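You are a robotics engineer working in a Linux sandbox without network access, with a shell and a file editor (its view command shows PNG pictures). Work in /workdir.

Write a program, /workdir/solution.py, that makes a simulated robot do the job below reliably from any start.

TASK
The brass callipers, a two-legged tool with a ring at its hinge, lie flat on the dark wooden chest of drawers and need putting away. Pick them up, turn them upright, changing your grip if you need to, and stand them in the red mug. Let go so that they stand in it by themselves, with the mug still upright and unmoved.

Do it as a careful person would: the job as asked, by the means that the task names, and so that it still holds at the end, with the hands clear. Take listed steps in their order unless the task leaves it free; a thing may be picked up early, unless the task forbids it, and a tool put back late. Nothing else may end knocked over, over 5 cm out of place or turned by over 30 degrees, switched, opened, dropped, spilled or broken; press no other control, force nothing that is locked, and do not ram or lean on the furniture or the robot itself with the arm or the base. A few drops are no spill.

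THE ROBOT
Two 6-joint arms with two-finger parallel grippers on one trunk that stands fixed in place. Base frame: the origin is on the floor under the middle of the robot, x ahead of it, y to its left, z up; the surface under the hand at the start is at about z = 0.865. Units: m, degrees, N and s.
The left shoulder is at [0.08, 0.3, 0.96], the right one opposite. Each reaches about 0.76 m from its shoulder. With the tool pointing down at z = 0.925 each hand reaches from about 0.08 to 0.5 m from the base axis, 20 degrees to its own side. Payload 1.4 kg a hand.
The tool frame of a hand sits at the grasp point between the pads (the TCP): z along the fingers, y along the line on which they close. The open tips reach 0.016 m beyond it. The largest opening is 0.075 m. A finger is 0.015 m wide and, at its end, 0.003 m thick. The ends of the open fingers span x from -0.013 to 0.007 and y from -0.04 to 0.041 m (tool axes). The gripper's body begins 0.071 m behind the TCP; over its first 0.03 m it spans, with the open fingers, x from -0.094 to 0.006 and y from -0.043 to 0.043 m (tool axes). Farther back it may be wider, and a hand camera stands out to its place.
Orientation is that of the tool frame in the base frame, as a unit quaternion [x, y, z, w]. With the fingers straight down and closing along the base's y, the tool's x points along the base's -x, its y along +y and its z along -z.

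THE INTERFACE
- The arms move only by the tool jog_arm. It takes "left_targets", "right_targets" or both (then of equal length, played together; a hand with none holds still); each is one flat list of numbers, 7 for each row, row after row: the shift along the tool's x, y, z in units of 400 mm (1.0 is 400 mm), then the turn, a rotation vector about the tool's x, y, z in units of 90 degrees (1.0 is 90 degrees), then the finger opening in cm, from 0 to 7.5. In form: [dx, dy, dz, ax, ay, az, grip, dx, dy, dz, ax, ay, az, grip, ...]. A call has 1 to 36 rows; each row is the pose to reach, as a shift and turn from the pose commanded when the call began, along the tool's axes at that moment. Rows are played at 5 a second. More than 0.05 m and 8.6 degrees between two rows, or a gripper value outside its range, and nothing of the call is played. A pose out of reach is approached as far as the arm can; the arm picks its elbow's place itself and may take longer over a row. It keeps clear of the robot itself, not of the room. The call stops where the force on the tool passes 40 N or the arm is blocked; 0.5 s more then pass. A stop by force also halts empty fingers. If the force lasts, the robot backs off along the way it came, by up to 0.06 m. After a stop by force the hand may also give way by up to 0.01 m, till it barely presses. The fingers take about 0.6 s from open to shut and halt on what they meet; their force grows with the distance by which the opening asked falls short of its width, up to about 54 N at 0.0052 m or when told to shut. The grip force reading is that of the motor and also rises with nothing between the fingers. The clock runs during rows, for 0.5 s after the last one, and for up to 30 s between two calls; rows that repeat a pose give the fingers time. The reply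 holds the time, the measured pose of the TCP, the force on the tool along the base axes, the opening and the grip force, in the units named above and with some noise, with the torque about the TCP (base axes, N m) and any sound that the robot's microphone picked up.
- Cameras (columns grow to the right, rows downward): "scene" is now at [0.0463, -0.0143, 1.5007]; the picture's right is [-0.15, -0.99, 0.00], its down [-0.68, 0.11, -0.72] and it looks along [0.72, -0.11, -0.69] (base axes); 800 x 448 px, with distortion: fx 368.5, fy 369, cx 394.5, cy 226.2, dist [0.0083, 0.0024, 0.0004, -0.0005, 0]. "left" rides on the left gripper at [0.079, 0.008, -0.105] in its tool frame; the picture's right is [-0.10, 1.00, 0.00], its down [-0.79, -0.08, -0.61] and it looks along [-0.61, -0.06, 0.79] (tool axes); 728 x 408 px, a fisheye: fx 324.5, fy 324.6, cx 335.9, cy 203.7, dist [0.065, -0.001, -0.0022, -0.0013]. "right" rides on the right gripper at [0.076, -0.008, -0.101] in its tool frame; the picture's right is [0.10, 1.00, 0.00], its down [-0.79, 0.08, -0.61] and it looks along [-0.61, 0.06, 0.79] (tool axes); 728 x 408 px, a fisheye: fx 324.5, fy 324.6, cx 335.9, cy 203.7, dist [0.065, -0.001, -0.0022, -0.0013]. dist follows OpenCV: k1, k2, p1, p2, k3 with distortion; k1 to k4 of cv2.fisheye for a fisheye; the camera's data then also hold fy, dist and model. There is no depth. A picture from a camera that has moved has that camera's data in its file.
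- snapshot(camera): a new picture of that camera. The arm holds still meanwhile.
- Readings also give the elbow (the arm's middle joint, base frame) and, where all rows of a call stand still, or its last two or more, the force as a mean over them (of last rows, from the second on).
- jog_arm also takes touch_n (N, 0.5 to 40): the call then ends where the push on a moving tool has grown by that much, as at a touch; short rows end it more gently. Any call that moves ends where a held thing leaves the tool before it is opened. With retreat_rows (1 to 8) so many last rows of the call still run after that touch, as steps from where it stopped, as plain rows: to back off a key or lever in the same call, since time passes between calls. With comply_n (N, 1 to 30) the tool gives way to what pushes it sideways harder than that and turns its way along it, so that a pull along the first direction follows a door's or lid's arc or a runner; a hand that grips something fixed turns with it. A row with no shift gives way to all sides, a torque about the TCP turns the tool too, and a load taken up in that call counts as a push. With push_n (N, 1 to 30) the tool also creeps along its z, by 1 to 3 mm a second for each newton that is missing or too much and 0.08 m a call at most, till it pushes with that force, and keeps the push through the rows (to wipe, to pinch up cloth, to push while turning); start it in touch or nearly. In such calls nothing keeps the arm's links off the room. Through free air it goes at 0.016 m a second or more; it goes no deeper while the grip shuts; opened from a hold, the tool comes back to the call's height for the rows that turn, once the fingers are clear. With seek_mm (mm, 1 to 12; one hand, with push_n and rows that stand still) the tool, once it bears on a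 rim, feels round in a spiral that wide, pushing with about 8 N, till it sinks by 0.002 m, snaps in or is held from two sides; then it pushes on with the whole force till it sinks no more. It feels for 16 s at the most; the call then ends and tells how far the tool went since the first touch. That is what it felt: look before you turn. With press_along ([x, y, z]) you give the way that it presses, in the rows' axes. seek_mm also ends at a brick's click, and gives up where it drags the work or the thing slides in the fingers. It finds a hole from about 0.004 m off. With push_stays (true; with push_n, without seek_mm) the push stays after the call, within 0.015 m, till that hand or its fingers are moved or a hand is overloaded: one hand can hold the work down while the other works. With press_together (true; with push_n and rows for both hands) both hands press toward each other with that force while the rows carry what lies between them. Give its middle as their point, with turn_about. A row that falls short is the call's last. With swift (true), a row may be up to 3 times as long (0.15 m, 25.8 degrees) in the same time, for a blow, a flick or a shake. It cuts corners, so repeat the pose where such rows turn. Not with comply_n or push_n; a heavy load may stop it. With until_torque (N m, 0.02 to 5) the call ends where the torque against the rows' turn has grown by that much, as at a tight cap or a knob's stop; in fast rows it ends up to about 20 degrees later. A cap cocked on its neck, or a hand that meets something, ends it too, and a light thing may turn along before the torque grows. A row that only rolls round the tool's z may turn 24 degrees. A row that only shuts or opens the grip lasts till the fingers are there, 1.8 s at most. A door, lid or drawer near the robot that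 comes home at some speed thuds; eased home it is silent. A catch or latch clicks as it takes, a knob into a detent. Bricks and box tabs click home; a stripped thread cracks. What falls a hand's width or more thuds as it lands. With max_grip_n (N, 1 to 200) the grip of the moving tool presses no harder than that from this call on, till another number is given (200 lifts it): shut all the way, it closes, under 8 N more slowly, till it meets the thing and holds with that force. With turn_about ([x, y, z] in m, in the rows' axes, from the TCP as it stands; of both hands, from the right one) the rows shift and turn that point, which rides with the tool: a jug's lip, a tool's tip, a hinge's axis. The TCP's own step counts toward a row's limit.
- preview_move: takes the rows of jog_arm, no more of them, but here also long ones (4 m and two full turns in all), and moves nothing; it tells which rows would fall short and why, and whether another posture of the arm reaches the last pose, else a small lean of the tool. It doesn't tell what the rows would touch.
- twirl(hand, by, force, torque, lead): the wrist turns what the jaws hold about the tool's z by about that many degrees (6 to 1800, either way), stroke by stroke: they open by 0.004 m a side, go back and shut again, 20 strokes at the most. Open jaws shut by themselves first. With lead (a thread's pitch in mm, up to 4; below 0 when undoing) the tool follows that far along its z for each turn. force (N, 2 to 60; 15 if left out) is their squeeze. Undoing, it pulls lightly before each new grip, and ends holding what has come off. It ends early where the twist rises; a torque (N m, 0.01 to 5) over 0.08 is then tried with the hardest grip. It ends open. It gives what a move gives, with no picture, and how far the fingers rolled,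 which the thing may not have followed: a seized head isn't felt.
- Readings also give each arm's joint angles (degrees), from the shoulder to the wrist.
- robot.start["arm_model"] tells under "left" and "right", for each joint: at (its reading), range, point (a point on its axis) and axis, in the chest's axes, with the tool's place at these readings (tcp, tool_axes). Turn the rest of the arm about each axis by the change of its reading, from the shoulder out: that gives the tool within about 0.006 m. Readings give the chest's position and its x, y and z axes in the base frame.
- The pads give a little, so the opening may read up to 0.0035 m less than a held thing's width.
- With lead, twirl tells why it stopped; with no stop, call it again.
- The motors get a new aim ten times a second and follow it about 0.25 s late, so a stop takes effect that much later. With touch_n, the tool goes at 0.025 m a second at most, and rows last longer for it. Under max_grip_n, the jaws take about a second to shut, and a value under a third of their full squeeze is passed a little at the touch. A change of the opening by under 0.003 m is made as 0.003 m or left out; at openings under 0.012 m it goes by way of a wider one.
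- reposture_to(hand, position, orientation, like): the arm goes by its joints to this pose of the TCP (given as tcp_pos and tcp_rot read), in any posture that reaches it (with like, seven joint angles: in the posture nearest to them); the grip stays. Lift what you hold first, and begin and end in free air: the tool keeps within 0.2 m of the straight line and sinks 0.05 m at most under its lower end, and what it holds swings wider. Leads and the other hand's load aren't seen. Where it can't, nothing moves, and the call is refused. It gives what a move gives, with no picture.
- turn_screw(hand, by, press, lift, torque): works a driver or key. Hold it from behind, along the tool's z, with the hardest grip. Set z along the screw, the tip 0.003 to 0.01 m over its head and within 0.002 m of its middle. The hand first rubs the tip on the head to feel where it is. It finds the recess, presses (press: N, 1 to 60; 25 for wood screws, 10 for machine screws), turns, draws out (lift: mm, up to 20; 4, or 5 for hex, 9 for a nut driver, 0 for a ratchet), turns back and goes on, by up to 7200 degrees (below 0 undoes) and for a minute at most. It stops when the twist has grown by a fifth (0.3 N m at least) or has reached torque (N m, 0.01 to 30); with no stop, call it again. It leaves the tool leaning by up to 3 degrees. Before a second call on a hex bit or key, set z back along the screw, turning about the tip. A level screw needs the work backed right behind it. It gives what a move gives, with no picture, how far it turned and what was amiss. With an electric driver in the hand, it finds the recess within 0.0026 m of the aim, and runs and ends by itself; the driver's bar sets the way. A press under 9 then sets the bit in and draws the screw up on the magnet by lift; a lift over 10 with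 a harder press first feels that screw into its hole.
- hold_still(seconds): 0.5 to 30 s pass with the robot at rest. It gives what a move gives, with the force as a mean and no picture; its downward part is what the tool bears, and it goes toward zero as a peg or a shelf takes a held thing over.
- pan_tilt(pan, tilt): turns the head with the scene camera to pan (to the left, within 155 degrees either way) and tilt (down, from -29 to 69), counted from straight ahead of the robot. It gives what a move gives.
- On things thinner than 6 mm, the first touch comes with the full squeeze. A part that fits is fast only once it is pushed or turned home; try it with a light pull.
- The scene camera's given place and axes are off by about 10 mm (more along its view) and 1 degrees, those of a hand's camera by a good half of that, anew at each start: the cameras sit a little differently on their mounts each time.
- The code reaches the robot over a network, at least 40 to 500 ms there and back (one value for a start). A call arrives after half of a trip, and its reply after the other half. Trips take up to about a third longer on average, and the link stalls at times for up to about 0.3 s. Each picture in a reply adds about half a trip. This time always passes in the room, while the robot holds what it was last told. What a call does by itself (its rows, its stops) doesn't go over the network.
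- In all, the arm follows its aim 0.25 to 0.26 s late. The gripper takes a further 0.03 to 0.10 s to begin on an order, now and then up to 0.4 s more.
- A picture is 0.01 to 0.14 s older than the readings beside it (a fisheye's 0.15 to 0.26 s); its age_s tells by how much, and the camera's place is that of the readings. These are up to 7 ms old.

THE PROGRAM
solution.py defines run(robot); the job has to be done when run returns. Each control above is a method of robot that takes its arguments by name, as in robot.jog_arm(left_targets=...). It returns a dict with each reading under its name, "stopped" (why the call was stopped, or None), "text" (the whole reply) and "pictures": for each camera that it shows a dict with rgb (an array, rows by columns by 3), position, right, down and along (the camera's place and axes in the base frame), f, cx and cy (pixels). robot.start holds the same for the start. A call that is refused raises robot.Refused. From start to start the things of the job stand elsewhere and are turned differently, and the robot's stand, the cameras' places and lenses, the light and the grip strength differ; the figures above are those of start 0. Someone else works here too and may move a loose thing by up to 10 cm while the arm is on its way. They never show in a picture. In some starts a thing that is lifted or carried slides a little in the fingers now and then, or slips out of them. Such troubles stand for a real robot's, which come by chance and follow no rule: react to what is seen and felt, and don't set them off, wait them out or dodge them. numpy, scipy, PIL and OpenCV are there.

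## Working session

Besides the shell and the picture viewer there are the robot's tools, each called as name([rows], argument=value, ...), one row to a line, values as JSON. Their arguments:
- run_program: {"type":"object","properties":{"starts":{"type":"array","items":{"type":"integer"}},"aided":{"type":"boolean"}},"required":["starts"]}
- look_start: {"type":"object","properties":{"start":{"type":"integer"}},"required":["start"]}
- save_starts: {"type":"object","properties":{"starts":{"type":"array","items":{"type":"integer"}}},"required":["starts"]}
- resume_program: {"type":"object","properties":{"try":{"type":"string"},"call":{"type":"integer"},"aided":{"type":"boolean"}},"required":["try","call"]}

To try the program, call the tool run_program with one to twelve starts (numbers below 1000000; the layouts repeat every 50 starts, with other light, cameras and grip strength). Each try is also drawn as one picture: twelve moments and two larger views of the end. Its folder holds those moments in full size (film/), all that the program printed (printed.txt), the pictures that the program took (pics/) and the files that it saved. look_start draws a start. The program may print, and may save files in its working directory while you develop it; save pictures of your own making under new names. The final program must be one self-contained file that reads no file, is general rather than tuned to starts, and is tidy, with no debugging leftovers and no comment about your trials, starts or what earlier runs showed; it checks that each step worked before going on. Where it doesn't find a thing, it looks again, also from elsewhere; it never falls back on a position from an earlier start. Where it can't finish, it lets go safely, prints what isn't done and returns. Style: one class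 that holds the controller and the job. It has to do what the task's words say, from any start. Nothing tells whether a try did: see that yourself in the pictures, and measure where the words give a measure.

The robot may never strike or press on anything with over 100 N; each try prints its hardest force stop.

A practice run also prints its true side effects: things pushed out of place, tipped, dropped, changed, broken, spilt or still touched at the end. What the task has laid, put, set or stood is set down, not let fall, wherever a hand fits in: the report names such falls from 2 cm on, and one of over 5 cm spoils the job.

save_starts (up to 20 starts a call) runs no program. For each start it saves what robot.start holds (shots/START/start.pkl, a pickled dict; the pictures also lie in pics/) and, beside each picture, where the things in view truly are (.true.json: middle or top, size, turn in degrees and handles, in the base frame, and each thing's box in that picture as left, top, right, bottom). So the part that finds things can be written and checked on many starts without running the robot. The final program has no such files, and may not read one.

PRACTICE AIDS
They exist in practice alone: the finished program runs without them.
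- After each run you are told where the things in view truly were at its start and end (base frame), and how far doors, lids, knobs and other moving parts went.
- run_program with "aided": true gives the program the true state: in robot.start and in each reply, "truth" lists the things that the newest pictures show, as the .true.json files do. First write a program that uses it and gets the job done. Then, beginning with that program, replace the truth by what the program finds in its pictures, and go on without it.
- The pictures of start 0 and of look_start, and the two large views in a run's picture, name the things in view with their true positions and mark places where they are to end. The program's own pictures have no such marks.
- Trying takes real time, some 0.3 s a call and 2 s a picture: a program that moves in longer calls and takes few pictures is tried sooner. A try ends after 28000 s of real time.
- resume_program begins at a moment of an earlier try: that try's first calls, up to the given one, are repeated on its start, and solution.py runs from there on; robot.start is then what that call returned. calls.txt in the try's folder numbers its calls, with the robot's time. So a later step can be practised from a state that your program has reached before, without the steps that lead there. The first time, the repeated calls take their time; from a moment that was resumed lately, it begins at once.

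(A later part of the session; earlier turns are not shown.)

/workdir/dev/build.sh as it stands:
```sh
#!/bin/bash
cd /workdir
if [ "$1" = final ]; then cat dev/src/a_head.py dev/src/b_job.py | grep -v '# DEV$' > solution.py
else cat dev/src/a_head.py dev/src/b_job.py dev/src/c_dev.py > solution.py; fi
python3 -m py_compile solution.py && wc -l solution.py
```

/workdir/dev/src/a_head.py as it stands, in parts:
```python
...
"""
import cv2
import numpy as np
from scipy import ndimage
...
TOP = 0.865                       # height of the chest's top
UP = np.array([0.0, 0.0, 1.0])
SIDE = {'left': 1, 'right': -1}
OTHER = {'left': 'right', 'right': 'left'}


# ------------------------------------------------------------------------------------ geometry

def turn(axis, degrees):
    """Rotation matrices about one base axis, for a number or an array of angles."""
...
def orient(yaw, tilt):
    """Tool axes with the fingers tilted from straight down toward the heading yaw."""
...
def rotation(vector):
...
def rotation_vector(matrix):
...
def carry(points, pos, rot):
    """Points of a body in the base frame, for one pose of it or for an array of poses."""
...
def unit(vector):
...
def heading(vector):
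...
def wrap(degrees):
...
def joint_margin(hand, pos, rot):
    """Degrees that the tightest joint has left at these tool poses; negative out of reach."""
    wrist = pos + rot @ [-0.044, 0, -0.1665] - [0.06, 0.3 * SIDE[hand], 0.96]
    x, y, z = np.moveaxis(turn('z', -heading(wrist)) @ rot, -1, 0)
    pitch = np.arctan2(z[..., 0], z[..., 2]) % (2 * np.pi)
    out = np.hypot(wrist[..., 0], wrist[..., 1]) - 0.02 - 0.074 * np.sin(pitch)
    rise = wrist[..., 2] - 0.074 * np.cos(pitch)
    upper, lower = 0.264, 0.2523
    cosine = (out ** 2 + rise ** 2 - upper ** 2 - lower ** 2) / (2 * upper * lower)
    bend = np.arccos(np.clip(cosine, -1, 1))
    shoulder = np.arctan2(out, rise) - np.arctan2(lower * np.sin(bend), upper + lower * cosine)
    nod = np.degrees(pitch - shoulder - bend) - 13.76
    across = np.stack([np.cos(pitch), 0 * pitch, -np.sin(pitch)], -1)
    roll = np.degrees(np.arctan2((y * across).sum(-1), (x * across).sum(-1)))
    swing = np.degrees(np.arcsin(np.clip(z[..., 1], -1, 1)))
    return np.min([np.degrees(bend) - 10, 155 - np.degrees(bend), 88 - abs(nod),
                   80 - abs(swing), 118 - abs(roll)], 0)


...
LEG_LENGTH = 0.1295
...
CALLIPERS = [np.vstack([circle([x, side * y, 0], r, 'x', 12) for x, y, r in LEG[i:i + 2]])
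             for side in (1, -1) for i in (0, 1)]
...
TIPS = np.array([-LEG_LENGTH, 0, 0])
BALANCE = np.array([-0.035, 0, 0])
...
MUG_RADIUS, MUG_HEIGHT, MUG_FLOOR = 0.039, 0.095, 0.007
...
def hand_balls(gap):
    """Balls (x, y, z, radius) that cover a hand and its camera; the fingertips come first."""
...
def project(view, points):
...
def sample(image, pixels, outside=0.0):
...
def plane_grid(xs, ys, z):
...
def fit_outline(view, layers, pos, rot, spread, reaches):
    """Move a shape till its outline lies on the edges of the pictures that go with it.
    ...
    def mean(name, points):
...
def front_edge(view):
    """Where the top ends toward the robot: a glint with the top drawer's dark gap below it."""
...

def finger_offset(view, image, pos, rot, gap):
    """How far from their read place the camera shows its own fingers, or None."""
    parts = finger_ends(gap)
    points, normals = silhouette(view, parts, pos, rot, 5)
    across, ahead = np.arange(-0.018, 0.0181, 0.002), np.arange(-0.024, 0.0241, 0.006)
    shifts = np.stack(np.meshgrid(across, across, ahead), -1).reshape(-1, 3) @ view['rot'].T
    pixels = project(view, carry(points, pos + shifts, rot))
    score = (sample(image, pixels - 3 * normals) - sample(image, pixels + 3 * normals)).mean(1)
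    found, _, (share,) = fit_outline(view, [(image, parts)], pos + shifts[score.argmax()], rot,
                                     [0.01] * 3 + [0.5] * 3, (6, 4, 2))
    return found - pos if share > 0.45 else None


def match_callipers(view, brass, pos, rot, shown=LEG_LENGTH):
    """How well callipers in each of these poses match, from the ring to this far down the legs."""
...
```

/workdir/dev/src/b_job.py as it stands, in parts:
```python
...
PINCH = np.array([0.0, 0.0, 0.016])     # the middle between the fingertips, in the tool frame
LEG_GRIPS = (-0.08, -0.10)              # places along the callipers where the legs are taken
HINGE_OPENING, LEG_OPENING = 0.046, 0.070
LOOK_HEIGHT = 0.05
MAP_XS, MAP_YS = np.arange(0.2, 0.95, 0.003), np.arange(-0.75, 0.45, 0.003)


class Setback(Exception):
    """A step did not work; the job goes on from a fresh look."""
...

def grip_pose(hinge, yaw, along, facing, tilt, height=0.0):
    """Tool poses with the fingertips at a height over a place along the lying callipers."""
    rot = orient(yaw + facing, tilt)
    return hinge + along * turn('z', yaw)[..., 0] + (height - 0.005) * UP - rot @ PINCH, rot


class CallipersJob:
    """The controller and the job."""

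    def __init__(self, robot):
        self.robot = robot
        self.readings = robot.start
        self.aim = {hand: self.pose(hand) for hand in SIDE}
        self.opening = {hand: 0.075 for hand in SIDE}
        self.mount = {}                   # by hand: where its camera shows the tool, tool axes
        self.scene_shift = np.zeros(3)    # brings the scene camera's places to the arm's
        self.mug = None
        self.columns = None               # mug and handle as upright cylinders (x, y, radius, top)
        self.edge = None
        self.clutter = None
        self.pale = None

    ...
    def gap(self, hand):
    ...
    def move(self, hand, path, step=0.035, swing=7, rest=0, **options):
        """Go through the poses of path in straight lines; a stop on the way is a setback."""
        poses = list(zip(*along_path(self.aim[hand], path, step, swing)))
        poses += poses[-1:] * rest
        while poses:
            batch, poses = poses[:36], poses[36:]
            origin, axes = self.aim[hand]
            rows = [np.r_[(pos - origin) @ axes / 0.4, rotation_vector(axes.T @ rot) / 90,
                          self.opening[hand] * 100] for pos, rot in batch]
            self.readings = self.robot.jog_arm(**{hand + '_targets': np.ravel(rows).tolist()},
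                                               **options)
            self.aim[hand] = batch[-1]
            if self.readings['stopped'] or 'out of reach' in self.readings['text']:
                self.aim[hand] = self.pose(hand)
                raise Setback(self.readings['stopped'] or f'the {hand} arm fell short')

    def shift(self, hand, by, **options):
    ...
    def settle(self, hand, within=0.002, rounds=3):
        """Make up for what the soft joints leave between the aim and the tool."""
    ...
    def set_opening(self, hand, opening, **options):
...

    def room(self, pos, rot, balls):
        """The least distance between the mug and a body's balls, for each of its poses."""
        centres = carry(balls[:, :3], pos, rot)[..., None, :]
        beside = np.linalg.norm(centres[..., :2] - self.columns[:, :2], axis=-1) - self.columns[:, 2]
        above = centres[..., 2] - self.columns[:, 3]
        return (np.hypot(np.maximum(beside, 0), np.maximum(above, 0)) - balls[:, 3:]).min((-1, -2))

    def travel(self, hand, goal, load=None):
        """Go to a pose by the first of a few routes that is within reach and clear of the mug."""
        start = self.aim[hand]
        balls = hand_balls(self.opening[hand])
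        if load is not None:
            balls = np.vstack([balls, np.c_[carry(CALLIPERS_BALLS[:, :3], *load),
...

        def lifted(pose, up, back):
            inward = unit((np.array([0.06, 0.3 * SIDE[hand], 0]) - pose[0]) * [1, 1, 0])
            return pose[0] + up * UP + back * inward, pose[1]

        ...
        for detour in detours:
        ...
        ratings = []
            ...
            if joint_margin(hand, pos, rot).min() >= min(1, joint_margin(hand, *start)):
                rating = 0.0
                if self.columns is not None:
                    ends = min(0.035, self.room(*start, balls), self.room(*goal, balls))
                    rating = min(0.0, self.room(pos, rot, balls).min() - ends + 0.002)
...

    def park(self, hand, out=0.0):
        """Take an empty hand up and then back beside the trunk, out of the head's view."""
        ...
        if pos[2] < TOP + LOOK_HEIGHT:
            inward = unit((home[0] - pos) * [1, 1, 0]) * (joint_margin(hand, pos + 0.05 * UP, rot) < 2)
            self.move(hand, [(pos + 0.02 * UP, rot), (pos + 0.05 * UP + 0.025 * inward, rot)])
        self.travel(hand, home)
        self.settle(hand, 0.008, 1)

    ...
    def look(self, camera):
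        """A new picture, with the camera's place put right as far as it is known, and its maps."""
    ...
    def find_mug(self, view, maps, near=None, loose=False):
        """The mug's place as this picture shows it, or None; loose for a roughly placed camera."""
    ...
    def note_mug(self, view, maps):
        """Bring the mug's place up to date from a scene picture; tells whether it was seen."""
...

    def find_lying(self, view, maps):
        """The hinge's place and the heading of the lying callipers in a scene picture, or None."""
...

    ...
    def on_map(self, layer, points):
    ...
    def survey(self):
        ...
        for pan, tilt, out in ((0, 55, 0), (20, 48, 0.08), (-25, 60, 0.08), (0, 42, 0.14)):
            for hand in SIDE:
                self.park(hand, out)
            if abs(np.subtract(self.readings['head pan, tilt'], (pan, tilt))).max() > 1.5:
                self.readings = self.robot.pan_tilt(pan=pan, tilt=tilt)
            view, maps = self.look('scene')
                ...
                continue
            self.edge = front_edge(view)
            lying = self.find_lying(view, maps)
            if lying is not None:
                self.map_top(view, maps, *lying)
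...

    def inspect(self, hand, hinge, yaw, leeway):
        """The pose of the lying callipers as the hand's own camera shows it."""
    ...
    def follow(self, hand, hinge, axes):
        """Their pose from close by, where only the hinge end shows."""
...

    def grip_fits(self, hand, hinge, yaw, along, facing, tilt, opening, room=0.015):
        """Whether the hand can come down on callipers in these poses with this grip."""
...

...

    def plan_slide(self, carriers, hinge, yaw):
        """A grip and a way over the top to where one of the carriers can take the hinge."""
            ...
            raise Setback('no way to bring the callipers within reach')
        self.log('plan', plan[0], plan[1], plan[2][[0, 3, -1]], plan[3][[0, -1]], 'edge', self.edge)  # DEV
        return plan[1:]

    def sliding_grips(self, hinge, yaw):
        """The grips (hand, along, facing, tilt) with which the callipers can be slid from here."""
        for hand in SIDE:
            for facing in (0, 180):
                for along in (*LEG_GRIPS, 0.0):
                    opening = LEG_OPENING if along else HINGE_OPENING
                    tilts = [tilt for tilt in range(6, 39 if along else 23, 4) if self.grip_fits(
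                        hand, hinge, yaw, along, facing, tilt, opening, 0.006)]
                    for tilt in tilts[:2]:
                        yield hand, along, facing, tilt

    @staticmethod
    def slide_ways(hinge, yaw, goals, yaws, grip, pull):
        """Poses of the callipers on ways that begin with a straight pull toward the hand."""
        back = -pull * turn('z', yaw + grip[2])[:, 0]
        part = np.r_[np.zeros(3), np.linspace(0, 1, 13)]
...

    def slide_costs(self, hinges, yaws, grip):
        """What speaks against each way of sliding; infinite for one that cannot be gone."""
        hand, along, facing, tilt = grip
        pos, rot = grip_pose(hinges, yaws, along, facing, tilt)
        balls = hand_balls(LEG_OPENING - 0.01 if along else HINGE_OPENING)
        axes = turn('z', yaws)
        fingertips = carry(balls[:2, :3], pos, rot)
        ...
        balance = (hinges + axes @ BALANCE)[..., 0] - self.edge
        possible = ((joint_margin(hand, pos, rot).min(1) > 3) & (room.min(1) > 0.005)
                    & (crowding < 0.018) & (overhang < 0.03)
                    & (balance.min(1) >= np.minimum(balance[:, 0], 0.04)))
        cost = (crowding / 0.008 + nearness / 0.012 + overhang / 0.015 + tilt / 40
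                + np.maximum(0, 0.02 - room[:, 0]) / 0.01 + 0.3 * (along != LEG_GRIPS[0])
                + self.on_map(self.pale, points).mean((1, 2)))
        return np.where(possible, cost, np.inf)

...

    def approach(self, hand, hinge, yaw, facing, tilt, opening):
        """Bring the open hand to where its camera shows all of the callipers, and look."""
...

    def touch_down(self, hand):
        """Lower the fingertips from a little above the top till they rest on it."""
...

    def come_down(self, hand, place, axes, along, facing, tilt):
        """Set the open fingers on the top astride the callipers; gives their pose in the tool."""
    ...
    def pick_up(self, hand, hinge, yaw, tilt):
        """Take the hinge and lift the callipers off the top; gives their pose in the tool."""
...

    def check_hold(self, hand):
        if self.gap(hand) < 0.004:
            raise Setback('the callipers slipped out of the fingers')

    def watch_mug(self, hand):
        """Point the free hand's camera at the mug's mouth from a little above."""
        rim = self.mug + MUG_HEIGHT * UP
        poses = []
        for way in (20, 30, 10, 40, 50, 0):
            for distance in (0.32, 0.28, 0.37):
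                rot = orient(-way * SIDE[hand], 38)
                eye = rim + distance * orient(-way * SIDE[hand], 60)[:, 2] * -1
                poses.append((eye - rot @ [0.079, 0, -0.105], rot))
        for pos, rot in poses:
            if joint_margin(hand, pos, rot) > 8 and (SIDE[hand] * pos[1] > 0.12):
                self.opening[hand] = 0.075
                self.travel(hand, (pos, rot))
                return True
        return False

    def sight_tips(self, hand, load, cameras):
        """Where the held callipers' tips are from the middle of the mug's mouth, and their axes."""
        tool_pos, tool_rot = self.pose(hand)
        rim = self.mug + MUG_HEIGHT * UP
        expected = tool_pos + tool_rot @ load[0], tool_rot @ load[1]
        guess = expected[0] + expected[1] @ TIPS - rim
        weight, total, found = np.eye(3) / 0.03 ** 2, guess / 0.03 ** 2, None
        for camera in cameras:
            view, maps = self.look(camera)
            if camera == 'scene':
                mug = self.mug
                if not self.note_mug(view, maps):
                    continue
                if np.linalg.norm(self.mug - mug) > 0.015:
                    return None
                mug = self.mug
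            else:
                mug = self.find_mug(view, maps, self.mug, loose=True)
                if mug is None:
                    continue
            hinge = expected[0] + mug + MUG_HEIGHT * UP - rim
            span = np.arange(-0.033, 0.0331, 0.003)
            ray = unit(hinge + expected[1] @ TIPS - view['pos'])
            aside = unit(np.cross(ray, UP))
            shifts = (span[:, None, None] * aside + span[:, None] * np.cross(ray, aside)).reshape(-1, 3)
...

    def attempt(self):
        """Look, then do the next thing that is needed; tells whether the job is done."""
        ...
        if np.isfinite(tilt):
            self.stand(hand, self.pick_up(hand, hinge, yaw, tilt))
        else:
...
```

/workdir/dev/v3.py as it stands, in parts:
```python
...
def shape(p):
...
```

View /workdir/dev/z.png

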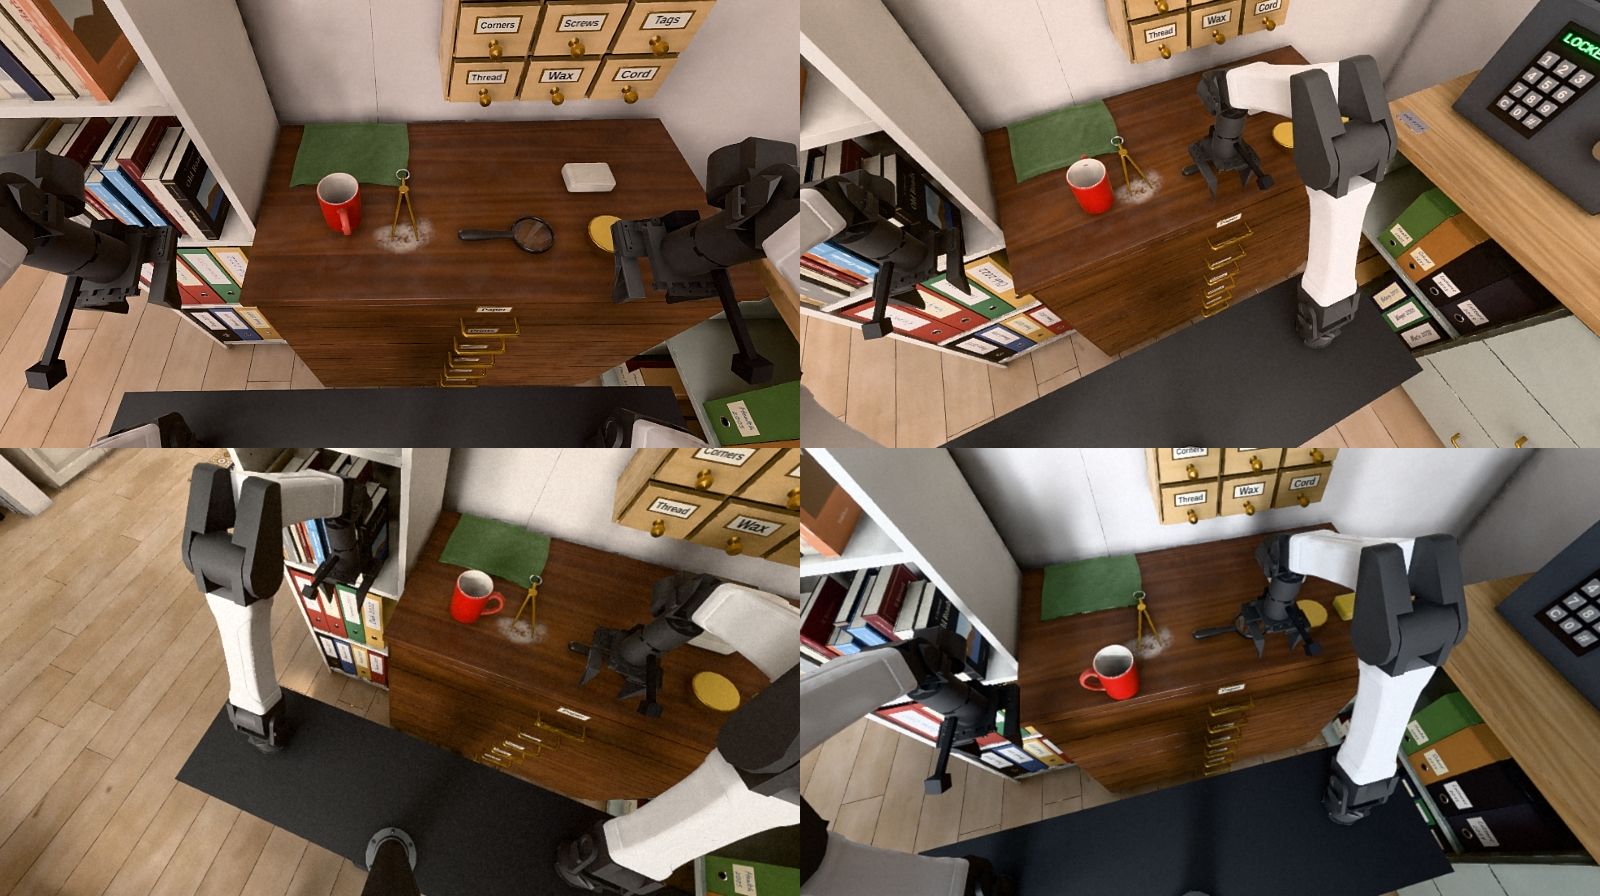

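```bash
cd /workdir; cp dev/src/b_job.py dev/b_job_v1.py; python3 - <<'E'
import re
s=open('dev/src/b_job.py').read()
def sub(a,b,cnt=1):
    global s
    assert s.count(a)>=1,a
    s=s.replace(a,b) if cnt==0 else s.replace(a,b,cnt)
def block(start,end,new):
    global s
    i=s.index(start); j=s.index(end,i); s=s[:i]+new+s[j:]
block("LEG_GRIPS =","LOOK_HEIGHT",'''Spot = namedtuple('Spot', 'place slant opening widths steepest')
HINGE = Spot(np.zeros(3), 0, 0.046, (0.016, 0.026), 22)
LEG_SPOTS = [Spot(np.array([x, side * y, 0]), -10 * side, 0.034, (0.003, 0.013), 42)
             for x, y in ((-0.075, 0.0175), (-0.09, 0.020)) for side in (1, -1)]
Grip = namedtuple('Grip', 'hand spot facing tilt')
''')
block("def grip_pose","class CallipersJob",'''def grip_pose(hinge, yaw, grip, height=0.0):
    """Tool poses with the fingertips at a height over a spot of the lying callipers."""
    rot = orient(yaw + grip.facing + grip.spot.slant, grip.tilt)
    return hinge + turn('z', yaw) @ grip.spot.place + (height - 0.005) * UP - rot @ PINCH, rot


''')
sub("        self.edge = None\n","        self.edge = None                  # x of the top's front edge\n        self.shelf = None                 # x and y of the corner of what stands at its left end\n")
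sub('''            self.readings = self.robot.jog_arm(**{hand + '_targets': np.ravel(rows).tolist()},
                                               **options)
''','''            self.readings = self.robot.jog_arm(**{hand + '_targets': np.ravel(rows).tolist()},
                                               **options)
''')
block("    def room(","    def travel",'''    def rise(self, hand, height):
        """Go straight up, tilting the fingers outward only as far as the wrist needs."""
        pos, rot = self.aim[hand]
        outward = turn('z', heading(pos - SHOULDER[hand]))
        path = []
        for up in (height / 3, height):
            rots = outward @ turn('y', -np.linspace(0, min(200 * up, 20), 9)) @ outward.T @ rot
            margins = np.minimum(joint_margin(hand, pos + up * UP, rots), 7)
            path.append((pos + up * UP, rots[margins.argmax()]))
        self.move(hand, path, step=0.015)

    def room(self, pos, rot, balls):
        """The least distance from a body's balls to the mug and the shelf, for each pose."""
        centres = carry(balls[:, :3], pos, rot)
        beside = np.linalg.norm(centres[..., None, :2] - self.columns[:, :2], axis=-1)
        above = centres[..., None, 2] - self.columns[:, 3]
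        mug = np.hypot(np.maximum(beside - self.columns[:, 2], 0), np.maximum(above, 0)).min(-1)
        shelf = np.linalg.norm(np.maximum(self.shelf - centres[..., :2], 0), axis=-1)
        return (np.minimum(mug, shelf) - balls[:, 3]).min(-1)

''')
sub("unit((np.array([0.06, 0.3 * SIDE[hand], 0]) - pose[0]) * [1, 1, 0])","unit((SHOULDER[hand] - pose[0]) * [1, 1, 0])")
sub('''                rating = 0.0
                if self.columns is not None:
''','''                rating = 0.0
                if self.shelf is not None:
''')
sub('''            inward = unit((home[0] - pos) * [1, 1, 0]) * (joint_margin(hand, pos + 0.05 * UP, rot) < 2)
            self.move(hand, [(pos + 0.02 * UP, rot), (pos + 0.05 * UP + 0.025 * inward, rot)])
''','''            self.rise(hand, TOP + LOOK_HEIGHT + 0.02 - pos[2])
''')
sub('''            self.edge = front_edge(view)
''','''            self.edge = front_edge(view)
            self.shelf = shelf_corner(view, maps['white'], self.edge)
''')
block("    def grip_fits","    def plan_slide",'''    def grip_fits(self, hinge, yaw, grip, room=0.015):
        """Whether the hand can come down on callipers in these poses with this grip."""
        pos, rot = grip_pose(hinge, yaw, grip)
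        return ((joint_margin(grip.hand, pos, rot) > 4)
                & (joint_margin(grip.hand, pos + 0.02 * UP, rot) > 2)
                & (self.room(pos, rot, hand_balls(grip.spot.opening)) > room))

    def hinge_tilt(self, hand, hinge, yaw, most):
        """The least tilt at which the hand can take the hinge; infinite where there is none."""
        tilts = np.full(np.shape(yaw), np.inf)
        for tilt in range(most, -1, -2):
            tilts = np.where(self.grip_fits(hinge, yaw, Grip(hand, HINGE, 0, tilt)), tilt, tilts)
        pose = grip_pose(hinge, yaw, Grip(hand, HINGE, 0, 0))
        tips = carry(hand_balls(HINGE.opening)[:2, :3], *pose)
        return np.where(self.on_map(self.clutter, tips).min(-1) > 0.008, tilts, np.inf)

    def standing_pose(self, hand, load, ways=None):
        """The tool pose that holds the callipers' tips in the mug's mouth, or None.

        They lean a little away from the hand, so that they have only a short way to the rim.
        """
        lean = max(LEAN, np.degrees(np.arctan2(load[1][2, 0], -load[1][0, 0])))
        back = max(0.002, (MUG_HEIGHT - MUG_FLOOR) * np.tan(np.radians(lean)) - 0.018)
        if ways is None:
            ways = heading(self.mug - SHOULDER[hand]) + np.array([0, -8, 8, -16, 16, -25, 25])
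        for least_room in (0.025, 0.015, 0.005):
            for way in ways:
                rot = turn('z', way) @ turn('y', lean - 90) @ load[1].T
                pos = (self.mug + MUG_HEIGHT * UP - back * turn('z', way)[:, 0]
                       - rot @ (load[0] + load[1] @ TIPS))
                ends = pos + np.outer([MUG_FLOOR - MUG_HEIGHT, HOVER], UP)
                if (joint_margin(hand, ends, np.array([rot] * 2)).min() > 2
                        and self.room(ends[0], rot, hand_balls(0.05)[4:]) > least_room):
                    return pos, rot
        return None

''')
sub("LOOK_HEIGHT = 0.05\n","LOOK_HEIGHT = 0.05\nHOVER = 0.05                            # how far the tips pass above the mug's rim\nLEAN = 11\n")
sub("self.log('plan', plan[0], plan[1],","self.log('plan', plan[0], (plan[1].hand, plan[1].spot.place, plan[1].facing, plan[1].tilt),")
block("    def sliding_grips","    @staticmethod",'''    def sliding_grips(self, hinge, yaw):
        """The grips with which the callipers can be slid from where they lie."""
        for hand in SIDE:
            for facing in (0, 180):
                for spot in (*LEG_SPOTS, HINGE):
                    grips = [Grip(hand, spot, facing, tilt) for tilt in range(6, spot.steepest + 1, 4)]
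                    yield from [grip for grip in grips if self.grip_fits(hinge, yaw, grip, 0.006)][:2]

''')
sub("yaw + grip[2])","yaw + grip.facing)")
sub('''        hand, along, facing, tilt = grip
        pos, rot = grip_pose(hinges, yaws, along, facing, tilt)
        balls = hand_balls(LEG_OPENING - 0.01 if along else HINGE_OPENING)
''','''        pos, rot = grip_pose(hinges, yaws, grip)
        balls = hand_balls(grip.spot.opening)
''')
sub("possible = ((joint_margin(hand, pos, rot)","possible = ((joint_margin(grip.hand, pos, rot)")
sub('''+ tilt / 40
                + np.maximum(0, 0.02 - room[:, 0]) / 0.01 + 0.3 * (along != LEG_GRIPS[0])
''','''+ grip.tilt / 30
                + np.maximum(0, 0.025 - room[:, 0]) / 0.01 + 0.3 * (grip.hand == 'left')
''')
block("    def approach","    def touch_down",'''    def approach(self, grip, hinge, yaw):
        """Bring the open hand to where its camera shows all of the callipers, and look.

        Gives their place and axes, and how far that is from where the head saw them.
        """
        hand, middle = grip.hand, hinge + turn('z', yaw) @ BALANCE
        self.opening[hand] = grip.spot.opening
        ahead = turn('z', yaw + grip.facing)[:, 0]
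        poses = [grip_pose(middle - back * ahead, yaw,
                           Grip(hand, HINGE, grip.facing, grip.tilt + more), LOOK_HEIGHT + up)
                 for up in (0, 0.03, 0.06) for back in (0.06, 0.08, 0.04) for more in (0, 6, 12, -8)]
        poses = [pose for pose in poses if joint_margin(hand, *pose) > 4]
        if not poses:
            raise Setback('no place from which the hand can look at the callipers')
        balls = hand_balls(grip.spot.opening)
        station = max(poses, key=lambda pose: min(0.03, self.room(*pose, balls)))
        expected = hinge
        for _ in range(2):
            self.travel(hand, station)
            self.settle(hand, 0.006, 1)
            if self.mug_has_moved(*self.look('scene')):
                raise Setback('the mug has been moved')
            place, axes = self.inspect(hand, hinge, yaw, 0.06)
            offset = (place + axes @ BALANCE - middle) * [1, 1, 0]
            self.log('agree', offset, wrap(heading(axes[:, 0]) - yaw))  # DEV
            if abs(wrap(heading(axes[:, 0]) - yaw)) > 10:
                break
            if np.linalg.norm((place - expected)[:2]) < 0.016:
                self.scene_shift += offset
                self.mug = self.mug + offset
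                self.columns[:, :2] += offset[:2]
                self.shelf = self.shelf + offset[:2]
                return place, axes, offset
            self.park(hand)
            again = self.find_lying(*self.look('scene'))
            if again is None or np.linalg.norm(again[0] - hinge) > 0.005:
                break
            expected = place
        raise Setback('the callipers have been moved')

''')
sub("    def find_lying(",'''    def mug_has_moved(self, view, maps):
        before = self.mug
        return self.note_mug(view, maps) and np.linalg.norm(self.mug - before) > 0.015

    def find_lying(''')
block("    def come_down","    def check_hold",'''    def come_down(self, grip, place, axes):
        """Set the open fingers on the top astride the spot; gives the callipers' pose there."""
        hand = grip.hand
        local_pos, local_rot = grip_pose(np.zeros(3), 0, grip, 0.017)
        for _ in range(3):
            level = turn('z', heading(axes[:, 0]))
            askew = rotation(np.clip(rotation_vector(axes @ level.T), -3, 3)) @ level
            if joint_margin(hand, place + askew @ local_pos, askew @ local_rot) > 2:
                level = askew
            above = place + axes @ grip.spot.place + level @ (local_pos - grip.spot.place)
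            self.travel(hand, (above, level @ local_rot))
            self.settle(hand)
            if grip.spot is not HINGE:
                self.touch_down(hand)
                return place, axes
            place, axes = self.follow(hand, place, axes)
            self.shift(hand, (place + level @ local_pos - self.pose(hand)[0]) * [1, 1, 0])
            self.touch_down(hand)
            pos, rot = self.pose(hand)
            place[2] = (pos + rot @ PINCH)[2] + 0.005
            place, axes = self.follow(hand, place, axes)
            miss = (place - 0.005 * axes[:, 2] - pos) @ rot - PINCH
            self.log('miss', miss)  # DEV
            if abs(miss[0]) < 0.004 and abs(miss[1]) < 0.006:
                return place, axes
            self.rise(hand, 0.02)
        raise Setback('the fingers did not come to the hinge')

    def close_on(self, grip, force):
        self.set_opening(grip.hand, 0, max_grip_n=force)
        if not grip.spot.widths[0] < self.gap(grip.hand) < grip.spot.widths[1]:
            raise Setback('the fingers did not close on the callipers')

    def let_go(self, hand, opening):
        """Open on the top without pressing on it, and rise clear of the callipers."""
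        self.aim[hand] = self.aim[hand][0] + 0.004 * UP, self.aim[hand][1]
        self.set_opening(hand, opening)
        self.rise(hand, 0.03)

    def slide(self, carriers, hinge, yaw):
        """Draw the callipers over the top to where their hinge can be taken from above."""
        grip, hinges, yaws = self.plan_slide(carriers, hinge, yaw)
        place, axes, offset = self.approach(grip, hinge, yaw)
        self.come_down(grip, place, axes)
        try:
            self.close_on(grip, 30)
            pos, rot = grip_pose(hinges + offset, yaws, grip)
            start, tool = self.aim[grip.hand]
            fade = np.linspace(1, 0, len(pos))[:, None]
            pos += (start - pos[0]) * np.c_[fade, fade, np.ones_like(fade)]
            self.move(grip.hand, list(zip(pos, rot @ rot[0].T @ tool))[1:], step=0.015, swing=5)
            self.check_hold(grip.hand)
        finally:
            self.let_go(grip.hand, grip.spot.opening - 0.006)

    def carry_over(self, hand, hinge, yaw, tilt):
        """Take the callipers by the hinge and stand them in the mug, or else lay them back."""
        grip = Grip(hand, HINGE, 0, tilt)
        place, axes, _ = self.approach(grip, hinge, yaw)
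        grips = [grip._replace(tilt=tilt) for tilt in range(0, 21, 2)]
        grips = [grip for grip in grips if self.grip_fits(place, heading(axes[:, 0]), grip, 0.005)]
        if not grips:
            raise Setback('the hinge is out of reach')
        place, axes = self.come_down(grips[0], place, axes)
        pos, rot = self.pose(hand)
        load = (place - pos) @ rot * [1, 0, 1], rot.T @ axes
        lifted = None
        try:
            self.close_on(grip, 200)
            self.rise(hand, 0.05)
            lifted = self.aim[hand]
            self.check_hold(hand)
            self.stand(hand, load)
        except Setback:
            if self.opening[hand] == 0 and self.gap(hand) > EMPTY and lifted is not None:
                self.rise(hand, max(0.01, TOP + MUG_HEIGHT + LEG_LENGTH + 0.03 - self.aim[hand][0][2]))
                self.travel(hand, lifted, load)
                self.move(hand, [(pos + 0.017 * UP, rot)], step=0.01)
                self.touch_down(hand)
            if self.opening[hand] == 0:
                self.let_go(hand, HINGE.opening)
            raise

''')
sub("if self.gap(hand) < 0.004:","if self.gap(hand) < EMPTY:")
sub("LEAN = 11\n","LEAN = 11                               # degrees off upright at which they are set down\nEMPTY = 0.003                           # fingers shut farther than this hold nothing\n")
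block("    def watch_mug","    def attempt",'''    def watch_mug(self, hand):
        """Point the free hand's camera at the mug's mouth; tells whether it could."""
        rim = self.mug + MUG_HEIGHT * UP
        self.opening[hand] = 0.075
        for way in -SIDE[hand] * np.array([20, 30, 10, 40, 50, 0]):
            for distance in (0.32, 0.28, 0.37):
                rot = orient(way, 38)
                pos = rim - distance * orient(way, 60)[:, 2] - rot @ HAND_EYE
                if (joint_margin(hand, pos, rot) > 8 and SIDE[hand] * pos[1] > 0.1
                        and self.room(pos, rot, hand_balls(0.075)) > 0.04):
                    self.travel(hand, (pos, rot))
                    return True
        return False

    def sight_load(self, hand, load, cameras):
        """The held callipers' pose in the tool, such that it is right in relation to the mug."""
        tool_pos, tool_rot = self.pose(hand)
        axes = tool_rot @ load[1]
        guess = tool_pos + tool_rot @ load[0] + axes @ TIPS
        weight, total, turns = np.eye(3) / 0.02 ** 2, guess / 0.02 ** 2, []
        for camera in cameras:
            view, maps = self.look(camera)
            if camera == 'scene':
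                if not self.note_mug(view, maps):
                    continue
            else:
                mug = self.find_mug(view, maps, self.mug, loose=True)
                if mug is None:
                    continue
                view['pos'] += self.mug - mug
            found = find_held(view, maps['brass'], guess, axes)
            self.log('held', camera, found and (found[0] - guess, rotation_vector(found[1] @ axes.T), found[2]))  # DEV
            if found is not None:
                self.keep('fit', (camera, view['pos'], found[0] - found[1] @ TIPS, found[1], self.mug))  # DEV
                ray = unit(found[0] - view['pos'])
                sure = (np.eye(3) - np.outer(ray, ray)) / 0.0015 ** 2 + np.outer(ray, ray) / 0.03 ** 2
                weight, total = weight + sure, total + sure @ found[0]
                turns.append(rotation_vector(found[1] @ axes.T))
        if not turns:
            return None
        axes = rotation(np.mean(turns, 0)) @ axes
        hinge = np.linalg.solve(weight, total) - axes @ TIPS
        self.log('tips', hinge + axes @ TIPS - self.mug - MUG_HEIGHT * UP, 'axis', axes[:, 0], 'hinge in tool', (hinge - tool_pos) @ tool_rot)  # DEV
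        return (hinge - tool_pos) @ tool_rot, tool_rot.T @ axes

    def line_up(self, hand, load):
        """Bring the tips close over the mug's mouth; gives the tool pose that has them in it."""
        mug, cameras, ways, height = None, None, None, None
        for _ in range(10):
            if mug is None or np.linalg.norm(self.mug - mug) > 0.015:
                mug, ways, height = self.mug, None, HOVER
                pose = self.standing_pose(hand, load)
                if pose is None:
                    raise Setback('the mug is out of reach')
                self.park(OTHER[hand])
                self.travel(hand, (pose[0] + (HOVER + 0.01) * UP, pose[1]), load)
                self.check_hold(hand)
                self.shift(hand, -0.01 * UP)
                self.settle(hand, 0.005, 1)
                cameras = ['scene'] + [OTHER[hand]] * self.watch_mug(OTHER[hand])
                ways = [heading(pose[1] @ load[1][:, 1]) - 90]
            sighted = self.sight_load(hand, load, cameras)
            if np.linalg.norm(self.mug - mug) > 0.015:
                continue
            if sighted is None:
                raise Setback('the callipers are not to be seen over the mug')
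            load = sighted
            pose = self.standing_pose(hand, load, ways)
            if pose is None:
                mug = None
                continue
            pos, rot = self.pose(hand)
            tips = load[0] + load[1] @ TIPS
            miss = (pos + rot @ tips - pose[0] - pose[1] @ tips) @ turn('z', ways[0])
            askew = np.linalg.norm(rotation_vector(rot @ pose[1].T))
            self.log('aim', miss, askew)  # DEV
            if abs(miss[0]) < 0.005 and abs(miss[1]) < 0.0022 and miss[2] < 0.024 and askew < 7:
                return pos - miss[2] * UP, rot
            height = max(0.012, height - 0.02)
            if askew < 4:
                pose = pose[0] + (pose[1] - rot) @ tips, rot
            self.aim[hand] = pos, rot
            self.move(hand, [(pose[0] + height * UP, pose[1])], step=0.01, swing=3, rest=1)
            self.check_hold(hand)
            self.settle(hand, 0.002, 2)
        raise Setback('the tips could not be brought over the mug')

    def stand(self, hand, load):
        """Turn the callipers upright, lower them to the mug's floor and leave them there."""
        mouth, rot = self.line_up(hand, load)
        depth = MUG_HEIGHT - MUG_FLOOR
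        for down in (0.012, 0.035, 0.06, depth - 0.01):
            self.aim[hand] = self.pose(hand)[0], rot
            self.move(hand, [(mouth - down * UP, rot)], step=0.008)
            self.check_hold(hand)
            if self.pose(hand)[0][2] > mouth[2] - down + 0.012:
                raise Setback('the callipers did not go into the mug')
        self.look('scene'); self.look(OTHER[hand])  # DEV
        for _ in range(6):
            height = self.pose(hand)[0][2]
            self.shift(hand, -0.005 * UP, rest=1)
            if height - self.pose(hand)[0][2] < 0.0015 and height < mouth[2] - depth + 0.008:
                break
        else:
            raise Setback('the tips did not meet the floor of the mug')
        self.check_hold(hand)
        self.look('scene'); self.look(OTHER[hand])  # DEV
        self.shift(hand, 0.003 * UP)
        self.set_opening(hand, 0.05, max_grip_n=200)
        self.look(OTHER[hand])  # DEV
        self.shift(hand, 0.015 * UP - 0.08 * unit(rot[:, 2] * [1, 1, 0]), step=0.015)

''')
sub("self.stand(hand, self.pick_up(hand, hinge, yaw, tilt))","self.carry_over(hand, hinge, yaw, tilt)")
sub('''                for hand in SIDE:
                    if self.opening[hand] == 0:
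                        self.set_opening(hand, 0.06)
''','')
open('dev/src/b_job.py','w').write(s)

s=open('dev/src/a_head.py').read()
sub("import cv2\n","from collections import namedtuple\n\nimport cv2\n")
sub("OTHER = {'left': 'right', 'right': 'left'}\n","OTHER = {'left': 'right', 'right': 'left'}\nSHOULDER = {hand: np.array([0.06, 0.3 * side, 0.96]) for hand, side in SIDE.items()}\nHAND_EYE = np.array([0.079, 0.0, -0.105])     # a hand's camera in its tool frame\n")
sub("- [0.06, 0.3 * SIDE[hand], 0.96]","- SHOULDER[hand]")
sub("def finger_offset(",'''def shelf_corner(view, white, edge):
    """The near corner of the pale shelf that rises from the top's left end."""
    ys = np.arange(0.0, 0.5, 0.002)
    pale = sample(white, project(view, plane_grid(edge + np.arange(0.2, 0.42, 0.01), ys, TOP)), 1)
    share = (pale > 0.25).mean(0)
    return np.array([edge + 0.13, ys[np.cumsum(share - 0.55)[:-20].argmin()]])


def finger_offset(''')
s+='''

def find_held(view, brass, tips, axes):
    """The tips' place and the axes of callipers that hang about so, or None."""
    span = np.arange(-0.033, 0.0331, 0.003)
    ray = unit(tips - view['pos'])
    aside = unit(np.cross(ray, UP))
    shifts = (span[:, None, None] * aside + span[:, None] * np.cross(ray, aside)).reshape(-1, 3)
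    pivots = np.array([axes @ turn('y', pitch) @ turn('z', roll)
                       for pitch in (-16, -8, 0, 8, 16) for roll in (-5, 0, 5)])
    pos = np.tile(tips - axes @ TIPS + shifts, (len(pivots), 1))
    rot = np.repeat(pivots, len(shifts), 0)
    best = match_callipers(view, brass, pos, rot).argmax()
    pos, rot, (share,) = fit_outline(view, [(brass, CALLIPERS)], pos[best], rot[best],
                                     [0.008] * 3 + [4] * 3, (4, 3, 2, 2))
    return (pos + rot @ TIPS, rot, share) if share > 0.35 else None
'''
open('dev/src/a_head.py','w').write(s)
E
dev/build.sh; cat dev/p1.py
```

```text
1121 solution.py
# offline planner test on the saved start pictures
import sys,time,pickle,json,types
src=open('/workdir/dev/src/a_head.py').read()+open('/workdir/dev/src/b_job.py').read()
exec(src)
CallipersJob.log=staticmethod(lambda *a:None); CallipersJob.keep=staticmethod(lambda *a:None)
for s in map(int,sys.argv[1:]) if len(sys.argv)>1 else range(30):
    st=pickle.load(open(f'/workdir/shots/{s}/start.pkl','rb'))
    j=CallipersJob(types.SimpleNamespace(start=st)); v=view_of(st['pictures']['scene']); m=colour_maps(v); t0=time.time()
    assert j.note_mug(v,m); j.edge=front_edge(v); h,y=j.find_lying(v,m); j.map_top(v,m,h,y)
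    load = np.array([0, 0, 0.011]), orient(0, 0).T
    car=[k for k in SIDE if j.standing_pose(k,load) is not None]
    try:
        g,H,Y=j.plan_slide(car,h,y)
        print(s,car,float(j.hinge_tilt('right',h,y,16)),g,'from',h[:2].round(3),'pull',np.linalg.norm(H[3]-H[0]).round(2),'d',(H[-1]-h)[:2].round(3),'yaw %.0f'%Y[-1],'tilt',[float(j.hinge_tilt(k,H[-1],Y[-1],16)) for k in car],'tips in %.0f'%(1000*(carry(CALLIPERS_BALLS[:,:3],H[-1],turn('z',Y[-1]))[:,0].min()-j.edge)),'t %.1f'%(time.time()-t0))
    except Setback as e: print(s,car,e)
```

```bash
cd /workdir; sed -i 's/j.edge=front_edge(v);/j.edge=front_edge(v); j.shelf=shelf_corner(v,m["white"],j.edge);/; s/,g,.from.,/,(g.hand,g.spot.place[:2].tolist(),g.facing,g.tilt),"shelf v %.3f"%(j.shelf[1]-h[1]),"from",/' dev/p1.py; (python3 dev/p1.py $(seq 0 14) > /tmp/a.txt &  python3 dev/p1.py $(seq 15 29) > /tmp/b.txt; wait); cat /tmp/a.txt /tmp/b.txt
```

```text
0 ['left', 'right'] inf ('right', [-0.09, -0.02], 0, 10) shelf v 0.311 from [ 0.562 -0.021] pull 0.0 d [-0.105 -0.06 ] yaw 1 tilt [inf, 0.0] tips in 21 t 23.5
1 ['left', 'right'] inf ('right', [-0.09, -0.02], 0, 6) shelf v 0.585 from [ 0.583 -0.127] pull 0.0 d [-0.09 -0.06] yaw -0 tilt [inf, 0.0] tips in 37 t 12.1
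2 ['left', 'right'] inf ('right', [-0.09, -0.02], 0, 10) shelf v 0.575 from [ 0.611 -0.117] pull 0.0 d [-0.105 -0.075] yaw -1 tilt [inf, 2.0] tips in 20 t 6.4
3 ['left', 'right'] inf ('right', [-0.09, -0.02], 0, 22) shelf v 0.558 from [ 0.666 -0.1  ] pull 0.0 d [-0.15  -0.015] yaw -71 tilt [inf, 0.0] tips in 33 t 2.7
4 ['left', 'right'] inf ('right', [-0.09, -0.02], 0, 26) shelf v 0.313 from [ 0.651 -0.027] pull 0.0 d [-0.165 -0.03 ] yaw -60 tilt [inf, 0.0] tips in 7 t 4.2
5 ['left', 'right'] inf ('right', [-0.09, -0.02], 0, 14) shelf v 0.521 from [ 0.613 -0.063] pull 0.0 d [-0.12 -0.06] yaw -41 tilt [inf, 0.0] tips in 25 t 24.0
6 ['left', 'right'] inf ('right', [-0.09, -0.02], 0, 10) shelf v 0.526 from [ 0.598 -0.068] pull 0.0 d [-0.105 -0.075] yaw 0 tilt [inf, 2.0] tips in 19 t 5.1
7 ['left', 'right'] inf ('right', [-0.09, -0.02], 0, 30) shelf v 0.329 from [ 0.637 -0.005] pull 0.0 d [-0.165 -0.045] yaw -50 tilt [inf, 0.0] tips in 1 t 10.5
8 ['left'] inf ('right', [-0.09, -0.02], 0, 22) shelf v 0.323 from [ 0.629 -0.011] pull 0.06 d [-0.15   0.045] yaw 70 tilt [0.0] tips in 45 t 6.9
9 ['left', 'right'] inf ('right', [-0.09, -0.02], 0, 26) shelf v 0.506 from [ 0.669 -0.062] pull 0.0 d [-0.165 -0.045] yaw -71 tilt [inf, 0.0] tips in 23 t 8.4
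10 ['left', 'right'] inf ('right', [-0.09, -0.02], 0, 22) shelf v 0.323 from [ 0.623 -0.009] pull 0.0 d [-0.15 -0.03] yaw -59 tilt [inf, 0.0] tips in 22 t 26.0
11 ['left', 'right'] inf ('right', [-0.09, -0.02], 0, 26) shelf v 0.542 from [ 0.674 -0.084] pull 0.0 d [-0.165 -0.03 ] yaw -71 tilt [inf, 0.0] tips in 23 t 7.7
12 ['left', 'right'] inf ('right', [-0.09, -0.02], 0, 26) shelf v 0.504 from [ 0.672 -0.066] pull 0.0 d [-0.135 -0.075] yaw 40 tilt [inf, 12.0] tips in 3 t 1.8
13 ['left', 'right'] inf ('right', [-0.09, -0.02], 0, 10) shelf v 0.571 from [ 0.611 -0.113] pull 0.0 d [-0.105 -0.075] yaw -2 tilt [inf, 2.0] tips in 15 t 19.6
14 ['left', 'right'] inf ('right', [-0.09, -0.02], 0, 18) shelf v 0.318 from [ 0.613 -0.016] pull 0.0 d [-0.135 -0.045] yaw -49 tilt [inf, 0.0] tips in 20 t 6.7
15 ['left', 'right'] inf ('right', [-0.09, -0.02], 0, 30) shelf v 0.481 from [ 0.673 -0.023] pull 0.06 d [-0.195 -0.075] yaw 80 tilt [inf, 0.0] tips in 16 t 3.9
16 ['left', 'right'] inf ('right', [-0.09, -0.02], 0, 18) shelf v 0.532 from [ 0.638 -0.074] pull 0.0 d [-0.12  -0.075] yaw -1 tilt [inf, 6.0] tips in 15 t 3.0
17 ['left', 'right'] inf ('right', [-0.09, -0.02], 0, 6) shelf v 0.316 from [ 0.57 -0.06] pull 0.0 d [-0.09  -0.075] yaw -0 tilt [inf, 0.0] tips in 36 t 11.3
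18 ['left', 'right'] inf ('right', [-0.09, -0.02], 0, 10) shelf v 0.576 from [ 0.61  -0.118] pull 0.0 d [-0.105 -0.06 ] yaw -1 tilt [inf, 2.0] tips in 22 t 2.8
19 ['left', 'right'] inf ('right', [-0.09, -0.02], 0, 14) shelf v 0.576 from [ 0.63  -0.118] pull 0.0 d [-0.12 -0.03] yaw -51 tilt [inf, 0.0] tips in 36 t 5.4
20 ['left', 'right'] inf ('right', [-0.09, -0.02], 0, 14) shelf v 0.521 from [ 0.602 -0.063] pull 0.0 d [-0.105 -0.06 ] yaw -40 tilt [inf, 0.0] tips in 30 t 7.3
21 ['left', 'right'] inf ('right', [-0.09, -0.02], 0, 14) shelf v 0.312 from [ 0.59  -0.012] pull 0.0 d [-0.105 -0.075] yaw -10 tilt [inf, 4.0] tips in 15 t 5.1
22 ['left', 'right'] inf ('right', [-0.09, -0.02], 0, 22) shelf v 0.515 from [ 0.654 -0.057] pull 0.0 d [-0.165 -0.03 ] yaw -70 tilt [inf, 0.0] tips in 19 t 4.9
23 ['left'] inf ('right', [-0.09, -0.02], 0, 14) shelf v 0.518 from [ 0.618 -0.06 ] pull 0.06 d [-0.15  0.09] yaw 60 tilt [0.0] tips in 19 t 3.7
24 ['left', 'right'] inf ('right', [-0.09, -0.02], 0, 14) shelf v 0.534 from [ 0.614 -0.076] pull 0.0 d [-0.105 -0.075] yaw -1 tilt [inf, 4.0] tips in 18 t 10.2
25 ['left', 'right'] inf ('right', [-0.075, -0.0175], 0, 26) shelf v 0.520 from [ 0.664 -0.062] pull 0.0 d [-0.165 -0.045] yaw -70 tilt [inf, 0.0] tips in 28 t 8.2
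26 ['left', 'right'] inf ('right', [-0.09, -0.02], 0, 10) shelf v 0.528 from [ 0.595 -0.07 ] pull 0.0 d [-0.105 -0.06 ] yaw -30 tilt [inf, 0.0] tips in 15 t 6.2
27 ['left', 'right'] inf ('right', [-0.09, -0.02], 0, 10) shelf v 0.525 from [ 0.598 -0.067] pull 0.0 d [-0.105 -0.075] yaw 0 tilt [inf, 2.0] tips in 15 t 7.2
28 ['left', 'right'] inf ('right', [-0.09, 0.02], 0, 6) shelf v 0.517 from [ 0.55  -0.059] pull 0.0 d [-0.09 -0.03] yaw 0 tilt [inf, 0.0] tips in 33 t 8.8
29 ['left', 'right'] inf ('right', [-0.09, -0.02], 0, 26) shelf v 0.517 from [ 0.67  -0.059] pull 0.0 d [-0.165 -0.045] yaw -70 tilt [inf, 0.0] tips in 22 t 3.1
```

run_program(starts=[0], aided=true)

```text
start 0: the program ran to its end; ended at 365 s after 281 calls; force stops 0; side effects: none; picture: runs/010_start0/film.png
truly, at the start (base frame, m): brass map callipers middle [0.523, -0.02, 0.872], turned -90.0 degrees; red mug top [0.493, 0.105, 0.872], turned -166.0 degrees; magnifying glass middle [0.44, -0.22, 0.874], turned -90.0 degrees; wax tin middle [0.43, -0.42, 0.876], turned -90.0 degrees; plan chest paper drawer middle [0.478, -0.19, 0.754], slid to 0.0 (shut 0.0, open 0.344); mug middle [0.476, 0.101, 0.912], turned -166.0 degrees; book middle [0.552, 0.403, 0.9], turned -90.0 degrees; duster middle [0.43, -0.55, 0.88]; book middle [0.556, 0.432, 0.901], turned -90.0 degrees; polishing pad middle [0.58, -0.42, 0.88]; book middle [0.58, 0.463, 0.918], turned -90.0 degrees; book middle [0.562, 0.493, 0.911], turned -90.0 degrees; plan chest prints drawer middle [0.478, -0.19, 0.632], slid to 0.0 (shut 0.0, open 0.344); book middle [0.557, 0.547, 0.893], turned -90.0 degrees; book middle [0.585, 0.519, 0.914], turned -90.0 degrees; book middle [0.56, 0.573, 0.891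], turned -90.0 degrees
truly, at the end (base frame, m): brass map callipers middle [0.506, 0.128, 0.956], turned -24.0 degrees; red mug top [0.495, 0.104, 0.872], turned -162.0 degrees; wax tin middle [0.43, -0.42, 0.876], turned -90.0 degrees; magnifying glass middle [0.44, -0.22, 0.874], turned -90.0 degrees; duster middle [0.43, -0.55, 0.88]; book middle [0.552, 0.403, 0.9], turned -90.0 degrees; book middle [0.556, 0.432, 0.901], turned -90.0 degrees; book middle [0.562, 0.493, 0.911], turned -90.0 degrees; polishing pad middle [0.58, -0.42, 0.88]; book middle [0.58, 0.463, 0.918], turned -90.0 degrees; mug middle [0.478, 0.098, 0.912], turned -162.0 degrees; plan chest paper drawer middle [0.478, -0.19, 0.754], slid to 0.0 (shut 0.0, open 0.344); book middle [0.557, 0.547, 0.893], turned -90.0 degrees; book middle [0.585, 0.519, 0.914], turned -90.0 degrees; book middle [0.56, 0.573, 0.891], turned -90.0 degrees; book middle [0.575, 0.591, 0.911], turned -90.0 degrees
truly, parts that move: plan chest paper drawer slides from 0 (shut) to 344 (open) mm: 0 at the start, 0 to 0 on the way, 0 at the end; plan chest prints drawer slides from 0 (shut) to 344 (open) mm: 0 at the start, 0 to 0 on the way, 0 at the end; thread drawer slides from 0 (shut) to 104 (open) mm: 0 at the start, 0 to 0 on the way, 0 at the end; corners drawer slides from 0 (shut) to 104 (open) mm: -0 at the start, -0 to -0 on the way, -0 at the end; wax drawer slides from 0 (shut) to 104 (open) mm: -0 at the start, -0 to -0 on the way, -0 at the end; screws drawer slides from 0 (shut) to 104 (open) mm: 0 at the start, 0 to 0 on the way, 0 at the end
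Setback: no clear way for the right hand
Setback: the mug is out of reach
Setback: the mug is out of reach
The callipers stand in the mug.
```

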